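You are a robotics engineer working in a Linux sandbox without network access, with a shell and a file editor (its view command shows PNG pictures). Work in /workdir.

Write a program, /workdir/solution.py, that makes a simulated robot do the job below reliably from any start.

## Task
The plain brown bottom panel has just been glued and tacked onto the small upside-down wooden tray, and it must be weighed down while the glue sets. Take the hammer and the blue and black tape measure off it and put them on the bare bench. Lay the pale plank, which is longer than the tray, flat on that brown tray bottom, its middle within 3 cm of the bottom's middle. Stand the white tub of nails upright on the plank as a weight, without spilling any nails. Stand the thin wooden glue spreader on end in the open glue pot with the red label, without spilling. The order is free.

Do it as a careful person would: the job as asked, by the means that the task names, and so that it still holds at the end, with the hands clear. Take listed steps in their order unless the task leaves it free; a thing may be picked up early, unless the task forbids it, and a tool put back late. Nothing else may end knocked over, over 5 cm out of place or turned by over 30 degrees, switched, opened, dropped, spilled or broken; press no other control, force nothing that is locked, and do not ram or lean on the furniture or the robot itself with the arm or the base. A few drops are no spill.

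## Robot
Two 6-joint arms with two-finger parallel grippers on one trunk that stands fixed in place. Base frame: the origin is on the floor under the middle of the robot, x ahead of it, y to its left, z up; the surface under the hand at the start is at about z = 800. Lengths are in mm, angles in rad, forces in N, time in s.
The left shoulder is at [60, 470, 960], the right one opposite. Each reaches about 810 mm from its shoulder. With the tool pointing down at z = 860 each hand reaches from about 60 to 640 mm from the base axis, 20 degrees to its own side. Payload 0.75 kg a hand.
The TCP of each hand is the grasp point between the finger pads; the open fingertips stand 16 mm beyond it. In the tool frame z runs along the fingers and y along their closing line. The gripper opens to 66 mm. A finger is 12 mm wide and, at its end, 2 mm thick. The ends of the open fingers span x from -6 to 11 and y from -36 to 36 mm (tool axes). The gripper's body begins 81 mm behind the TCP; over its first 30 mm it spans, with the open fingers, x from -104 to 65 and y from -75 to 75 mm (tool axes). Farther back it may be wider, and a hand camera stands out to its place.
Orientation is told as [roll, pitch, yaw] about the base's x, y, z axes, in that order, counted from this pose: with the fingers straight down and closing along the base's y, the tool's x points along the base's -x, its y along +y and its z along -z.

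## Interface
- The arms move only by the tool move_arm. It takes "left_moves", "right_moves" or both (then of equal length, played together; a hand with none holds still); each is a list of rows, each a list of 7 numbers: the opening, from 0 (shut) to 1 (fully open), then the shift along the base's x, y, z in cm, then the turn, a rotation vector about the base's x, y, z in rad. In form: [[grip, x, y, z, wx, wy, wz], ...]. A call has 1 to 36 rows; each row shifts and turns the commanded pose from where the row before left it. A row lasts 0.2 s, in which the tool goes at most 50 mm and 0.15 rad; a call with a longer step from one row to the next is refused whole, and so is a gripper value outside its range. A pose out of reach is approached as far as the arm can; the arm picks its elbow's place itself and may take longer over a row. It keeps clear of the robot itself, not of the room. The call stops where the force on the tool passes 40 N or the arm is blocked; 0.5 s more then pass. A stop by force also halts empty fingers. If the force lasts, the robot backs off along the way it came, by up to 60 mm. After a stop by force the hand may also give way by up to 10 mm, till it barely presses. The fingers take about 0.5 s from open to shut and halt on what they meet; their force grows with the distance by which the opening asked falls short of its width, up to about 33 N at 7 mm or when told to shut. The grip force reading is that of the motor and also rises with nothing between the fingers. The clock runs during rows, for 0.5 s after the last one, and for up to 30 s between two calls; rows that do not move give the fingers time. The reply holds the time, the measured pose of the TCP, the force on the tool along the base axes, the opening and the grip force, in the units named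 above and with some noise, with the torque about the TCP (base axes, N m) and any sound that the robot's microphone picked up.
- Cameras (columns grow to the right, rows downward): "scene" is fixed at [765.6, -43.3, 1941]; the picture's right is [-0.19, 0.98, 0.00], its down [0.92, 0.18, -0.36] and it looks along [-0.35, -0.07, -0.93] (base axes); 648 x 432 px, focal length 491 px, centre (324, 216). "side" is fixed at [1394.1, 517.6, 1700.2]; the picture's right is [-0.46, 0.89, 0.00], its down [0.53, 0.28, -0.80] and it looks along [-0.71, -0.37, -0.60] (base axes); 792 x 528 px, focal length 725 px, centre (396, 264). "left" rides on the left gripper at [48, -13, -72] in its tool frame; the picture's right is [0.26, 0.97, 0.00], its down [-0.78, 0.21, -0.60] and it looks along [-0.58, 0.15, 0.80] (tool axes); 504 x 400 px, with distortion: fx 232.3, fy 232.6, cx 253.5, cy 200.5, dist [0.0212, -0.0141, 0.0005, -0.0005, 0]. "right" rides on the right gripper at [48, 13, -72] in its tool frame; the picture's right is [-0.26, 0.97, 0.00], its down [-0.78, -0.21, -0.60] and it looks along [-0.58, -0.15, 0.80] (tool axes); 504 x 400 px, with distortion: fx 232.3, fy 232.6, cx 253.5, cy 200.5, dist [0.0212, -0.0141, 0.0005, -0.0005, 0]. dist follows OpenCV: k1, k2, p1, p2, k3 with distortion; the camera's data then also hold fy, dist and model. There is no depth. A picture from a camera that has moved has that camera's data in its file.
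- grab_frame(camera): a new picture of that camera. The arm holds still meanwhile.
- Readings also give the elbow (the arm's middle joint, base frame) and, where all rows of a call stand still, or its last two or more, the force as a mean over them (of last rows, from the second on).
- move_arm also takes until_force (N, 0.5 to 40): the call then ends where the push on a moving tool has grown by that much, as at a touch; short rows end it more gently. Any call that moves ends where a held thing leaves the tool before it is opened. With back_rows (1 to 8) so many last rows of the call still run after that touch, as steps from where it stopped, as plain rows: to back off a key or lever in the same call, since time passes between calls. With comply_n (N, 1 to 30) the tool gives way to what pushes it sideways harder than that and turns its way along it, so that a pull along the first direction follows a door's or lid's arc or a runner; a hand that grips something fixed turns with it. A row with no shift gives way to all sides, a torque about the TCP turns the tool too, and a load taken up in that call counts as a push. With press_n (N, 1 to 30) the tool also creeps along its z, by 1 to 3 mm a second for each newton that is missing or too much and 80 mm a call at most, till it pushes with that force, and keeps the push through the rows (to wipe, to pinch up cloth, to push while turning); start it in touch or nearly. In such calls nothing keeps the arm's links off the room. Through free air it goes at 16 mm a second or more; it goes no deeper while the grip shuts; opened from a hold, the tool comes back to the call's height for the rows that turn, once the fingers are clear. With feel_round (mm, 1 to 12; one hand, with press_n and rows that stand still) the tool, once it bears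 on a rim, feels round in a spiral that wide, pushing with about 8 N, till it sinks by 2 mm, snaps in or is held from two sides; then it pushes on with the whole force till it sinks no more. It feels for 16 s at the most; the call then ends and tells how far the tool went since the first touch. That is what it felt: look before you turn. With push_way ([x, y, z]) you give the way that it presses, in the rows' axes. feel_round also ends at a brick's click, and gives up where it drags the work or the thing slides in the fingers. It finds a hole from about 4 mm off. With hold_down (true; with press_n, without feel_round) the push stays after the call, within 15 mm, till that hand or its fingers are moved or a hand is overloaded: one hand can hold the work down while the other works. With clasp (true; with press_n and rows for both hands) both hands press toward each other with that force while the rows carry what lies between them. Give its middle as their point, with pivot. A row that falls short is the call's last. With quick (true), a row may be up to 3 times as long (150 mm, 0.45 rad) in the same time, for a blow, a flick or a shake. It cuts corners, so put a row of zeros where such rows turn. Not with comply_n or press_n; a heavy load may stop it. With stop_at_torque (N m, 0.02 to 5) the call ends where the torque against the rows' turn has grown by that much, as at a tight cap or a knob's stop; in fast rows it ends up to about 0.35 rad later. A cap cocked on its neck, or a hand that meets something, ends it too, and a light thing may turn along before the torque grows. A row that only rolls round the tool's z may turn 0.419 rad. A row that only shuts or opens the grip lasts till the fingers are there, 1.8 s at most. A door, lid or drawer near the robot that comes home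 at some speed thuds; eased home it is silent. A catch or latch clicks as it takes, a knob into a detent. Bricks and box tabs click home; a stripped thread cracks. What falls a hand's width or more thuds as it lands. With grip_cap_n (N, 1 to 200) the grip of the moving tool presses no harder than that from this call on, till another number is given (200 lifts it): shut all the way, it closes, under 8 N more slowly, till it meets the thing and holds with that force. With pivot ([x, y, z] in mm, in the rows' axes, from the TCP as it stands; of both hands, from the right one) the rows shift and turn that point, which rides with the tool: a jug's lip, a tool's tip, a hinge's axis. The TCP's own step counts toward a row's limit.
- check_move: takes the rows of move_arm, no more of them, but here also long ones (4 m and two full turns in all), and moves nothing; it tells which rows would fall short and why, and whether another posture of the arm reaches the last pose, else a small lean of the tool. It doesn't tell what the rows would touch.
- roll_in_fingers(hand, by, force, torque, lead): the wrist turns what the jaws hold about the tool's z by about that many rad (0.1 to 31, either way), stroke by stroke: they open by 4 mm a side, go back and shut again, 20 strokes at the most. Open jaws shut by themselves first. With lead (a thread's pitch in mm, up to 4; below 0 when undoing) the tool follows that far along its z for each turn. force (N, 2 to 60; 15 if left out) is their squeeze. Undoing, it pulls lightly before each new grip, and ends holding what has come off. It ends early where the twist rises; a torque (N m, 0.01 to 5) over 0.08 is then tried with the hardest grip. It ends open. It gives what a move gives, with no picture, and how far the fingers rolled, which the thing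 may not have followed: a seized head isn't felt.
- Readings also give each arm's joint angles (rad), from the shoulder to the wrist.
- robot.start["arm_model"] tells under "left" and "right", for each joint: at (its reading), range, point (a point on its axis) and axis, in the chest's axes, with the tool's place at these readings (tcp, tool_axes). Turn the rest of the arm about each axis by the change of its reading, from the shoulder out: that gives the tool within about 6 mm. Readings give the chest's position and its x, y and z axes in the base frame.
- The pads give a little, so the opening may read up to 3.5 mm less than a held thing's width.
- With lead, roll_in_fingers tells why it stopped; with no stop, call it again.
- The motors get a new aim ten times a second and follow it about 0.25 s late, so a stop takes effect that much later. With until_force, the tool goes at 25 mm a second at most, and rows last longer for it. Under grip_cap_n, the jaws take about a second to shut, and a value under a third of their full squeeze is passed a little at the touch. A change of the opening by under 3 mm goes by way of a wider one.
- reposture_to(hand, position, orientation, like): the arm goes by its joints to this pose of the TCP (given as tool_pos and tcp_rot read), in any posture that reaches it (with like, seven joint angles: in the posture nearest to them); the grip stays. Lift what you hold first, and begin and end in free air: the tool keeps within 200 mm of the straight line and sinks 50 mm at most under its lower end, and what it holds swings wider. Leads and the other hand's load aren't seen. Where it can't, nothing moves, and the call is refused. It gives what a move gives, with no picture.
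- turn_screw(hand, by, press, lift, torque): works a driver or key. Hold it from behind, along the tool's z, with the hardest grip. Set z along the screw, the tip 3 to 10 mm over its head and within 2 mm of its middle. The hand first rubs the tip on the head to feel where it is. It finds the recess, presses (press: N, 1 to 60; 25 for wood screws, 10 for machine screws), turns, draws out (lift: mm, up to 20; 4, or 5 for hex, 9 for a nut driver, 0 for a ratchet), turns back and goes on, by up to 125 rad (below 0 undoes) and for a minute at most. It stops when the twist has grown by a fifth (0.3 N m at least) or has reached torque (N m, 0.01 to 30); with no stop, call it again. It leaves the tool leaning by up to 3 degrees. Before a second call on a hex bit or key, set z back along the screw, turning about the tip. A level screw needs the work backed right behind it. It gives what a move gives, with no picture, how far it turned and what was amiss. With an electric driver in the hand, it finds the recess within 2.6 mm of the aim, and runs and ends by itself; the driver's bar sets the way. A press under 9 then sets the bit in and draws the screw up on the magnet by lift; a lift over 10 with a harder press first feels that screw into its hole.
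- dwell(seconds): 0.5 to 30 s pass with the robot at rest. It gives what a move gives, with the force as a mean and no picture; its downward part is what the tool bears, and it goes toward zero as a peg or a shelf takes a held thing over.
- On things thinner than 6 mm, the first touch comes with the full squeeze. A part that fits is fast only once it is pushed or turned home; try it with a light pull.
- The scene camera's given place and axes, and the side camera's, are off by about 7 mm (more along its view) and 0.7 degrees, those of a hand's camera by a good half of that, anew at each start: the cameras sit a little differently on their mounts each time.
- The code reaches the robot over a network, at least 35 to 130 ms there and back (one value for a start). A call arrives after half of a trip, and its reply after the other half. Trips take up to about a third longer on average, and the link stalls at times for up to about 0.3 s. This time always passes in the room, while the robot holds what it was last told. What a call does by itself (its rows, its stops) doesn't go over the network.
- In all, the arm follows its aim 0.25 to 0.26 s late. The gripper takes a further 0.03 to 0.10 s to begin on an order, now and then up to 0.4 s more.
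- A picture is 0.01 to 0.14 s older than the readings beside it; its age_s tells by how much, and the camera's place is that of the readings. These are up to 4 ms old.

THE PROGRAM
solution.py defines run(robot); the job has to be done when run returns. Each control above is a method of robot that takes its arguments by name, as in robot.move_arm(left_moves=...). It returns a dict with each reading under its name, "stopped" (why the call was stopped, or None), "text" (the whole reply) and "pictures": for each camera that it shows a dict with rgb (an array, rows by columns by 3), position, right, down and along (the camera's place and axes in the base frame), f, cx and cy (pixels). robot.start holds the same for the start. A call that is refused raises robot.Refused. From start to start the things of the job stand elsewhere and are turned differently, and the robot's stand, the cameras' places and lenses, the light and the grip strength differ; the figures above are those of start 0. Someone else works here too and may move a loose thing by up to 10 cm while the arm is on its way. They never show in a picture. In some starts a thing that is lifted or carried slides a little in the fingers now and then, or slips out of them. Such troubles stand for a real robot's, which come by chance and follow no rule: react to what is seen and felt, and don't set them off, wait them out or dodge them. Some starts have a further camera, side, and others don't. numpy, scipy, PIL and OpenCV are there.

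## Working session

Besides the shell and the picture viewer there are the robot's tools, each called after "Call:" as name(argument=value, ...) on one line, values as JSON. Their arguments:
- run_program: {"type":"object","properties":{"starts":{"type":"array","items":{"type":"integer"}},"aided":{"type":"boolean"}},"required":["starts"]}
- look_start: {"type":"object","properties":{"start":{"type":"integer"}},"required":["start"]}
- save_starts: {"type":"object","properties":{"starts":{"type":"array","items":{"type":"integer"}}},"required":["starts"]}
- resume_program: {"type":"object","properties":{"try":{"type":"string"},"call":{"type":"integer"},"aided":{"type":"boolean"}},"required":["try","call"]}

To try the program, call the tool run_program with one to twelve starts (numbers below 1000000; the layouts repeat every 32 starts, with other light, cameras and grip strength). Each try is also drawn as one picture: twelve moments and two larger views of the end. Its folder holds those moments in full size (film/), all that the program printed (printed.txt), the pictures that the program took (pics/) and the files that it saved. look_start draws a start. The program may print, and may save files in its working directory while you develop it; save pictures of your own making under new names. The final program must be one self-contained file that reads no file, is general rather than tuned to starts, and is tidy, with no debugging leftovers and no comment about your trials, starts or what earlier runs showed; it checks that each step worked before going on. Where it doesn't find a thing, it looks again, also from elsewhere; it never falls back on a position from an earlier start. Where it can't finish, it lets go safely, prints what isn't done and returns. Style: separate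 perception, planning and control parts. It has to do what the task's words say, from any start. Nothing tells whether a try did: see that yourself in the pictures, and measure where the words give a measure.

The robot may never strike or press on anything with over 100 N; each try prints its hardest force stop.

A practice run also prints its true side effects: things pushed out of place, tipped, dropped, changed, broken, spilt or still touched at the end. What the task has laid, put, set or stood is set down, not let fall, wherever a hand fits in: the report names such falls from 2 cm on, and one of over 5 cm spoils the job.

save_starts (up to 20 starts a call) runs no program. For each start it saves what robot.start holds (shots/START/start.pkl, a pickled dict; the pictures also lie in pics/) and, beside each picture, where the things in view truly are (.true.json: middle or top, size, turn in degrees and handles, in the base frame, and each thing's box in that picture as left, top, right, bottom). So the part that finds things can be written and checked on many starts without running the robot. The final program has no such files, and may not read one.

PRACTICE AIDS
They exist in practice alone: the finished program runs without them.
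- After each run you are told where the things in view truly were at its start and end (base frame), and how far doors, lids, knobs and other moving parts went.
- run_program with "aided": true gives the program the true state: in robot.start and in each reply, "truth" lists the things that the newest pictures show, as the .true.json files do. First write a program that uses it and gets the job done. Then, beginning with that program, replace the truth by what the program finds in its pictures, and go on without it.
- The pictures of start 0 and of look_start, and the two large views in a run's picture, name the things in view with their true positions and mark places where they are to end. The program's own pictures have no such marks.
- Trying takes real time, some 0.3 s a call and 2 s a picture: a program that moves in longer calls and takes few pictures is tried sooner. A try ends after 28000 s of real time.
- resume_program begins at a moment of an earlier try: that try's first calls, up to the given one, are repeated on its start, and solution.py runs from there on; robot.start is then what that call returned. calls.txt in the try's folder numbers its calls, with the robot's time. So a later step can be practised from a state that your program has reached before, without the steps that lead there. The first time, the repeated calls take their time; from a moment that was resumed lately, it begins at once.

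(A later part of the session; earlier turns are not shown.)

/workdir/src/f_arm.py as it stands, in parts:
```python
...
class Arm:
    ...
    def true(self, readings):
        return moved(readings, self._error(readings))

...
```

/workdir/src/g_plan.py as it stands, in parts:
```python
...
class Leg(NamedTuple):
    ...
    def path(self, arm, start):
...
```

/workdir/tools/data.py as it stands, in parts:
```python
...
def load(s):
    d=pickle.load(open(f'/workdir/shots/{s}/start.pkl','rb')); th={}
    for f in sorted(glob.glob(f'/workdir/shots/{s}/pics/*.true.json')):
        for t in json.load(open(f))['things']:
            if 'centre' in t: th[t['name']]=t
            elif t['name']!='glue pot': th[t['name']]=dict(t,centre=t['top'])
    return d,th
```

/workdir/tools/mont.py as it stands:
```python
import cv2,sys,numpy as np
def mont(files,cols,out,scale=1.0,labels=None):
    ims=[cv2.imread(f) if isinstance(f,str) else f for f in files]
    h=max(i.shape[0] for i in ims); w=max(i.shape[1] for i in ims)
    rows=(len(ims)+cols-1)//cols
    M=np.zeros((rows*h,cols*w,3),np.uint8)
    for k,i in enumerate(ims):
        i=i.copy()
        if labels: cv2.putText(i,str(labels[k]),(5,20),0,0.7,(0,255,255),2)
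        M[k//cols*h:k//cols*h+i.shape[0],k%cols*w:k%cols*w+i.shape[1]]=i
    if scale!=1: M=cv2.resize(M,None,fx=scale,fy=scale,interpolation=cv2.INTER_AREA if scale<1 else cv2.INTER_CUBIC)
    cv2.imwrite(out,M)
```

```bash
cd /workdir && ls runs/011_start2/pics | grep png | tr '\n' ' '; echo; grep grab runs/011_start2/calls.txt | awk '{printf "%s ", $1}'; echo; cat runs/011_start2/pics/028_right.json; python3 - <<'E'
import pickle
L=pickle.load(open('runs/010_start17/log.pkl','rb'))
print(type(L), len(L))
for e in L[:12]:
    print(type(e), [type(x) for x in e] if isinstance(e,(tuple,list)) else e.keys())
E
```

```text
000_left.png 000_right.png 000_scene.png 000_side.png 009_scene.png 013_left.png 015_left.png 019_right.png 022_right.png 028_right.png 029_scene.png 043_right.png 049_right.png 050_scene.png 062_right.png 066_scene.png 069_right.png 070_scene.png 082_right.png 088_right.png 089_scene.png 103_right.png 107_scene.png 112_right.png 113_scene.png 123_right.png 128_right.png 129_scene.png 144_right.png 148_scene.png 151_left.png 152_scene.png 164_left.png 170_left.png 171_scene.png 189_left.png 192_scene.png 194_right.png 195_scene.png 206_right.png 210_right.png 211_scene.png 232_right.png 235_scene.png 237_left.png 238_scene.png 248_left.png 253_left.png 254_scene.png 268_left.png 
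7 10 12 15 17 21 22 34 39 40 51 54 56 57 68 73 74 87 90 94 95 104 109 110 124 127 129 130 141 147 148 165 168 170 171 182 185 186 206 209 211 212 222 226 227 241 
{"position": [478.1, -157.5, 1032.3], "right": [0.9671, -0.2506, -0.0424], "down": [-0.1859, -0.8116, 0.5539], "along": [-0.1733, -0.5279, -0.8315], "f": 232.3, "cx": 253.5, "cy": 200.5, "fy": 232.6, "dist": [0.0212, -0.0141, 0.0005, -0.0005, 0], "model": "radial", "age_s": 0.043}<class 'list'> 59
<class 'dict'> dict_keys(['kind', 'r'])
<class 'dict'> dict_keys(['kind', 'r', 'cmd'])
<class 'dict'> dict_keys(['kind', 'r', 'cmd'])
<class 'dict'> dict_keys(['kind', 'cam', 'r'])
<class 'dict'> dict_keys(['kind', 'cam', 'r'])
<class 'dict'> dict_keys(['kind', 'r', 'cmd'])
<class 'dict'> dict_keys(['kind', 'r', 'cmd'])
<class 'dict'> dict_keys(['kind', 'cam', 'r'])
<class 'dict'> dict_keys(['kind', 'r', 'cmd'])
<class 'dict'> dict_keys(['kind', 'cam', 'r'])
<class 'dict'> dict_keys(['kind', 'r', 'cmd'])
<class 'dict'> dict_keys(['kind', 'cam', 'r'])
```

```bash
cd /workdir && python3 - <<'E'
import sys; sys.path.insert(0,'tools')
from mont import mont
p='runs/011_start2/pics/'
f=['028_right','043_right','049_right','069_right','082_right','088_right','112_right','123_right','128_right','194_right','206_right','210_right','237_left','248_left','253_left']
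mont([p+x+'.png' for x in f],3,'view/m.png',0.8,labels=f)
E
```

```text
(no output)
```

View /workdir/view/m.png

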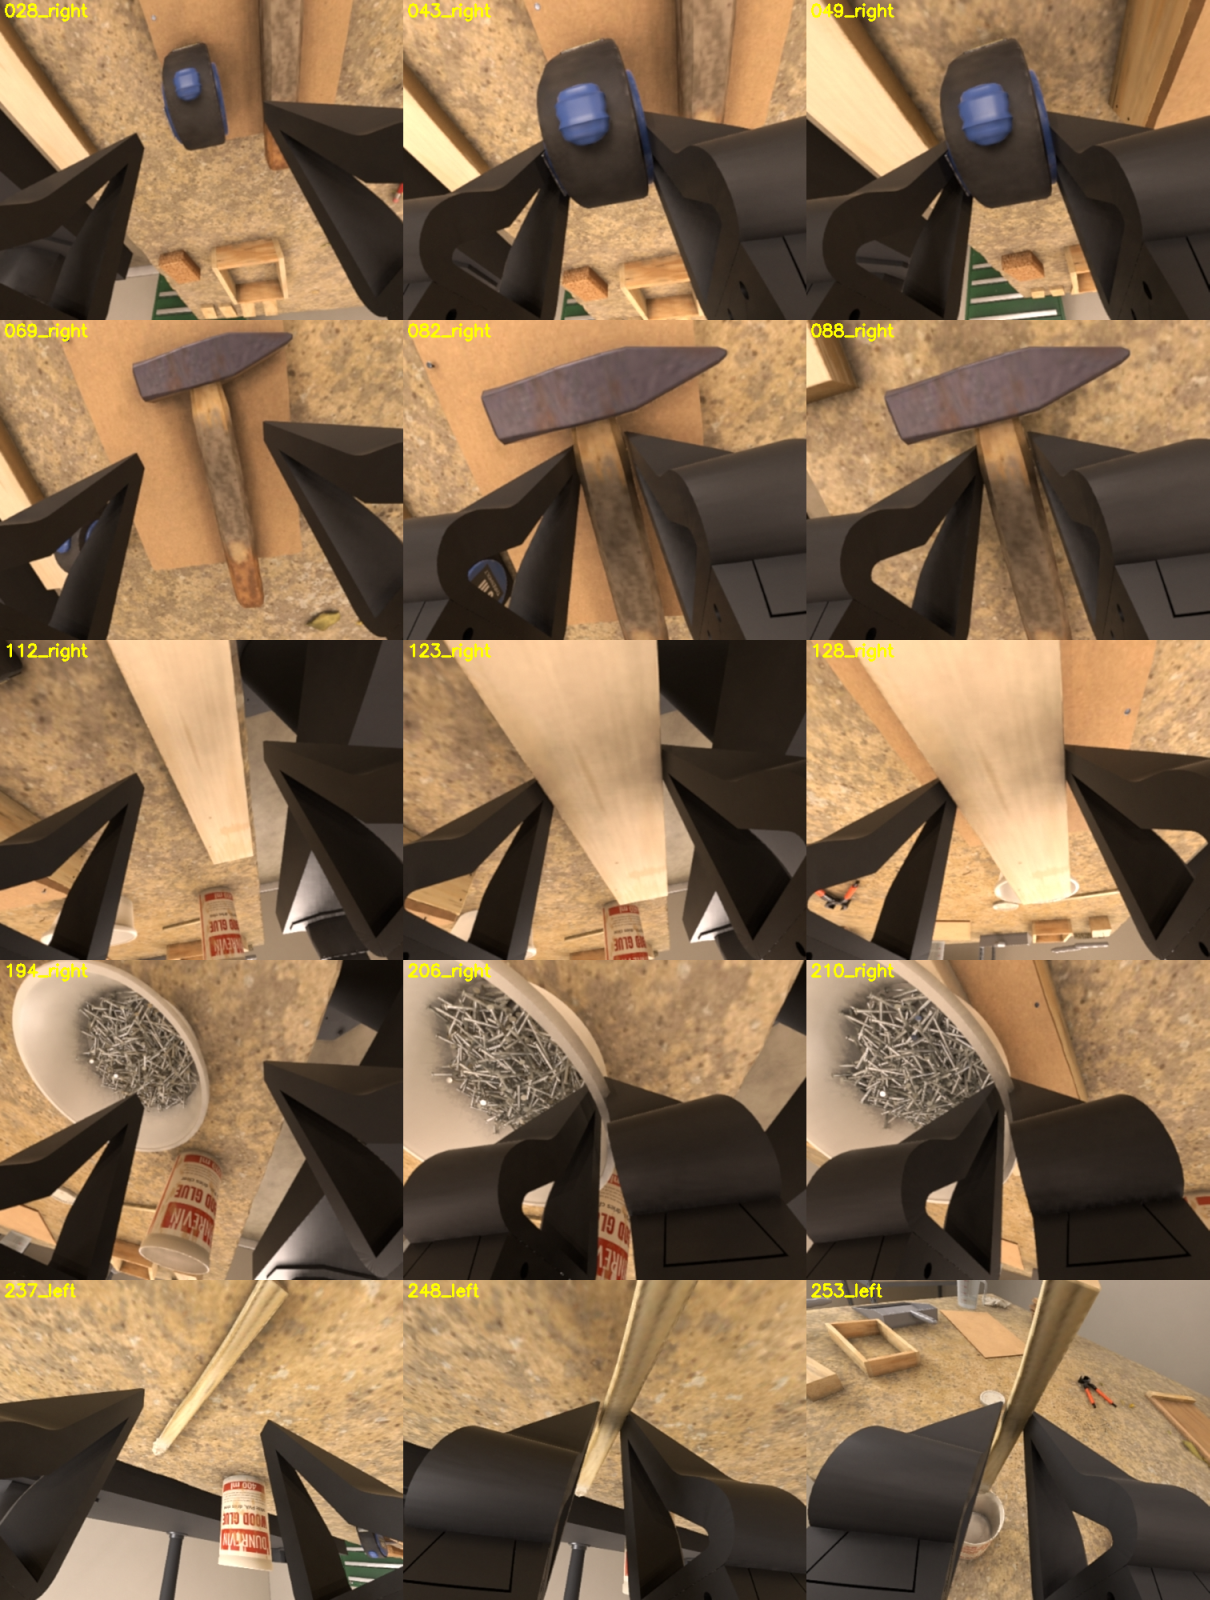

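View /workdir/runs/011_start10/film.png

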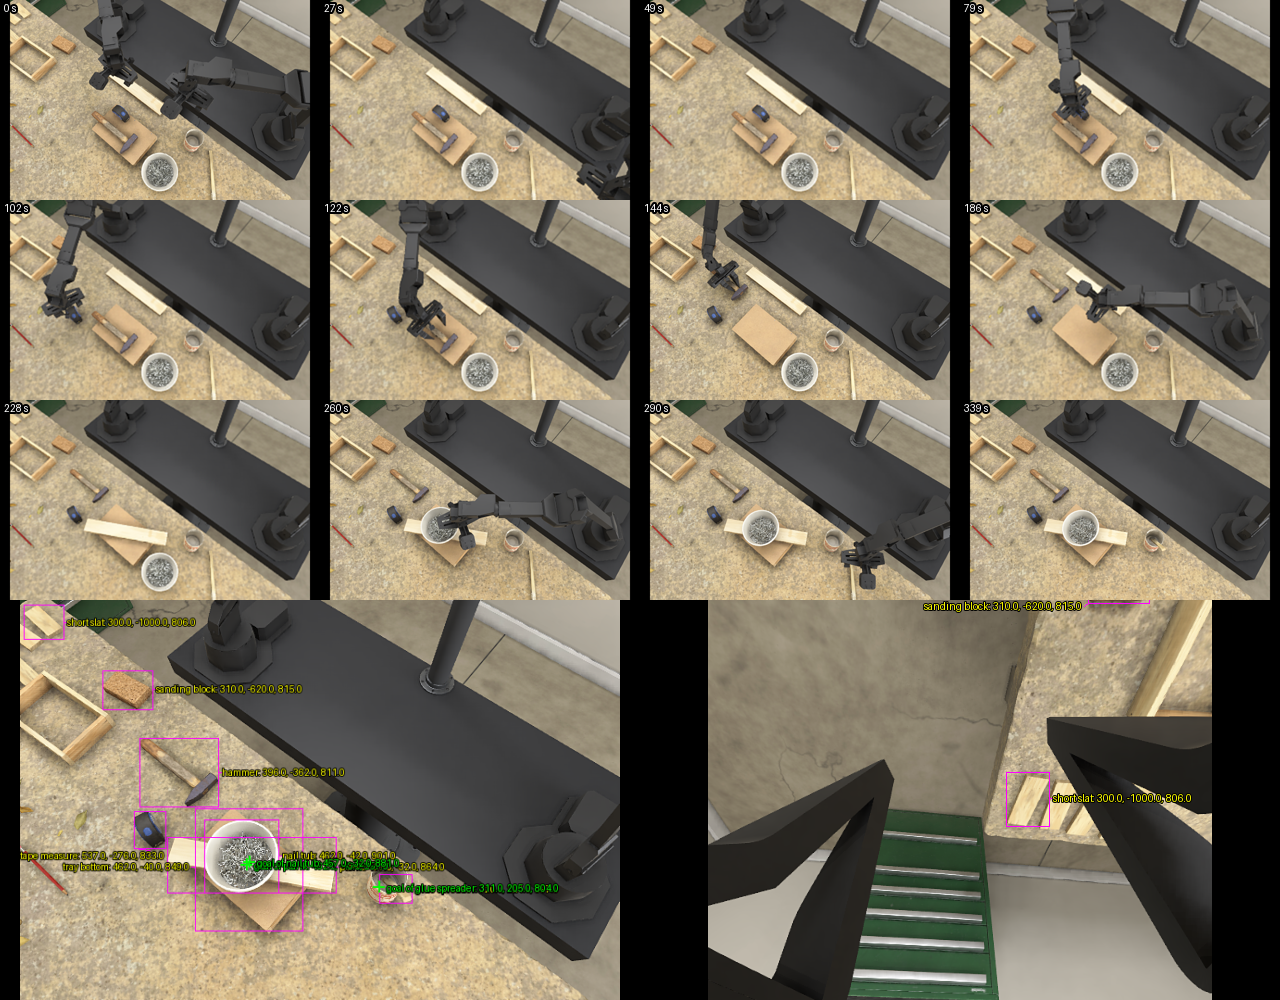

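```bash
cd /workdir && python3 - <<'E'
import json
for t in json.load(open('shots/10/pics/000_scene.true.json'))['things']:
    if t['name'] in('tray bottom','plank','nail tub','glue pot','glue spreader','tape measure','hammer'): print(t)
E
grep -h "open -\?0\.\|open -\?1\." runs/*/printed.txt | head -5; grep -v "learn" runs/011_start10/printed.txt | tail -32 | cut -c1-200
```

```text
{'name': 'tape measure', 'centre': [412.0, -100.0, 885.0], 'size': [72.0, 32.0, 67.0], 'yaw': 90.0, 'tilt': 1, 'foot_top_z': [852.0, 919.0], 'box': [220, 226, 259, 265]}
{'name': 'hammer', 'centre': [488.0, -88.0, 863.0], 'size': [219.0, 95.0, 23.0], 'yaw': 90.0, 'tilt': 0, 'foot_top_z': [851.0, 875.0], 'box': [176, 240, 277, 333]}
{'name': 'plank', 'centre': [271.0, -151.0, 810.0], 'size': [343.0, 54.0, 20.0], 'yaw': 90.0, 'tilt': 0, 'foot_top_z': [800.0, 820.0], 'box': [212, 162, 332, 252]}
{'name': 'tray bottom', 'centre': [462.0, -40.0, 849.0], 'size': [237.0, 151.0, 6.0], 'yaw': 90.0, 'tilt': 0, 'foot_top_z': [846.0, 852.0], 'box': [177, 224, 317, 356]}
{'name': 'nail tub', 'centre': [488.0, 174.0, 827.0], 'size': [137.0, 135.0, 55.0], 'yaw': -11.0, 'tilt': 0, 'foot_top_z': [800.0, 855.0], 'box': [283, 330, 363, 413]}
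{'name': 'glue spreader', 'centre': [365.0, 349.0, 805.0], 'size': [207.0, 20.0, 10.0], 'yaw': -142.0, 'tilt': 0, 'foot_top_z': [800.0, 810.0], 'box': [428, 325, 445, 432]}
{'name': 'glue pot', 'top': [311.0, 205.0, 804.0], 'size': [46.0, 46.0], 'yaw': -142.0}
{'name': 'glue pot', 'centre': [311.0, 205.0, 858.0], 'size': [70.0, 70.0, 116.0], 'yaw': -142.0, 'tilt': 0, 'foot_top_z': [800.0, 916.0], 'box': [374, 278, 419, 328]}
[167 t301] TAKEN glue spreader open 13.2 grip 31.0
[168 t301]   locate FAILED
[168 t301] INSPECT 0.5753776431083679 change [-0.3  2.4  4.5 -6.1 -5.7  2.7] glue spre [371. 370. 828.] 36 tilt 8.9 TRUE [364.0, 350.0, 829.0] yaw -142.0 tilt 0 z [824.0, 834.0]
[169 t305]    send l 14 [  0.8   3.3 253.9   0.7  -0.5   0.8] -> [ 345.3  338.1 1100.5] F [-0.9  1.6 -8.3] open 13.2
[170 t306]    send l 1 [-6.4  4.7 -0.7  0.4  0.5 -0.3] -> [ 341.3  340.6 1104.1] F [11.9 -6.7  5.6] open 13.2
[171 t311]    send l 25 [ -32.4 -105.8  -12.9  -68.6   65.5   29.2] -> [ 309.1  235.4 1105.6] F [ 1.3 -1.3  5.8] open 13.2
[172 t312]    send l 1 [ 2.8 -2.6 -5.8 -1.3  0.7 -0.6] -> [ 313.2  234.9 1099.1] F [-2.7  0.   1.7] open 13.2
[173 t313]    send l 1 [ -1.3  -1.8 -14.3   0.1  -0.5  -0.6] -> [ 313.7  232.7 1087.6] F [1.6 0.6 4.6] open 13.2
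[174 t313]   locate FAILED
[175 t313] INSPECT 0.8067933917045593 change [-4.   0.6  3.8  0.   0.3 -0.4] glue spre [ 301.  212. 1043.] -121 tilt 90.9 TRUE [310.0, 211.0, 1055.0] yaw 58.0 tilt 96 z [951.0, 1158.0]
[176 t314]    send l 1 [ 0.7  3.1  1.7  0.8 -0.5  0. ] -> [ 312.3  233.6 1084.1] F [ 3.2 -0.2 -0.9] open 13.2
[177 t315]    send l 1 [ 2.1  2.2  5.2 -0.1 -0.6  0.5] -> [ 314.5  236.2 1084. ] F [ 1.4 -1.1 -5.7] open 13.2
[178 t316]    send l 1 [-0.1 -0.5  5.3 -0.4 -1.  -0.2] -> [ 315.2  236.5 1086.7] F [-0.3 -0.9 -9.2] open 13.2
[179 t319]    send l 16 [  -3.5    0.6 -117.4    0.2   -0.6   -1.1] -> [313.8 235.7 981. ] F [2.9 0.5 5.9] open 13.2
[180 t321]    send l 5 [  0.1   0.3 -18.7   0.8   1.8  -0.1] -> [312.6 236.  962.7] F [0.9 1.8 4.4] open 13.2
[181 t322]    send l 1 [ 0.  0. -3.  0.  0.  0.] -> [312.7 236.  959.3] F [-0.6  1.4  5.1] open 13.2
[182 t322]    send l 1 [ 0.  0. -3.  0.  0.  0.] -> [312.9 235.7 955.8] F [-4.2  1.9  3.9] open 13.2
[183 t323]    send l 1 [ 0.  0. -3.  0.  0.  0.] -> [312.9 235.9 953.6] F [-0.9  1.9  5.3] open 13.2
[184 t324]    send l 1 [ 0.  0. -3.  0.  0.  0.] -> [313.1 235.8 950.1] F [-1.   2.   3.9] open 13.2
[185 t325]    send l 1 [ 0.  0. -3.  0.  0.  0.] -> [312.9 235.6 946.7] F [-1.3  1.9  5.3] open 13.2
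[186 t326]    send l 1 [ 0.  0. -3.  0.  0.  0.] -> [312.9 235.4 943.4] F [-1.   1.7  5.5] open 13.2
[187 t326]    send l 1 [ 0.  0. -3.  0.  0.  0.] -> [313.  235.5 941.1] F [-1.   1.3  5.7] open 13.2
[188 t327]    send l 1 [ 0.  0. -3.  0.  0.  0.] -> [312.8 235.2 937.7] F [-3.7  1.3  5.4] open 13.2
[189 t328]    send l 1 [ 0.  0. -3.  0.  0.  0.] -> [313.3 235.5 936.9] F [-5.1  1.7  9.7] open 13.2
[190 t329]    send l 1 [ 0.  0. -3.  0.  0.  0.] -> [314.4 234.8 936.4] F [-4.6  3.4 15.5] open 13.3
[190 t329] LOWERED [  0.1  -1.  -16.8  -0.4   0.3   0.5] glue spre [302. 215. 892.] -124
[191 t330]    send l 2 [0. 0. 0. 0. 0. 0.] -> [312.9 235.6 931. ] F [-6.2  1.6  5.8] open 40.4
[192 t332]    send l 6 [18.1 40.4  3.3  0.   0.1  0.1] -> [329.  275.3 932.5] F [-11.6  -1.6   4.5] open 40.4
[193 t332]   locate FAILED
[194 t338]    send l 22 [-198.9  497.   193.6   74.7  -36.    25.7] -> [ 137.6  771.7 1110.7] F [ 0.6  0.2 -8.2] open 66.1
[195 t338]    send l 2 [-7.7 -1.7  9.5  2.3 -0.1  0.3] -> [ 128.1  770.7 1121.8] F [ 2.8  6.1 -0.4] open 66.1
[195 t338] cpu 64
```

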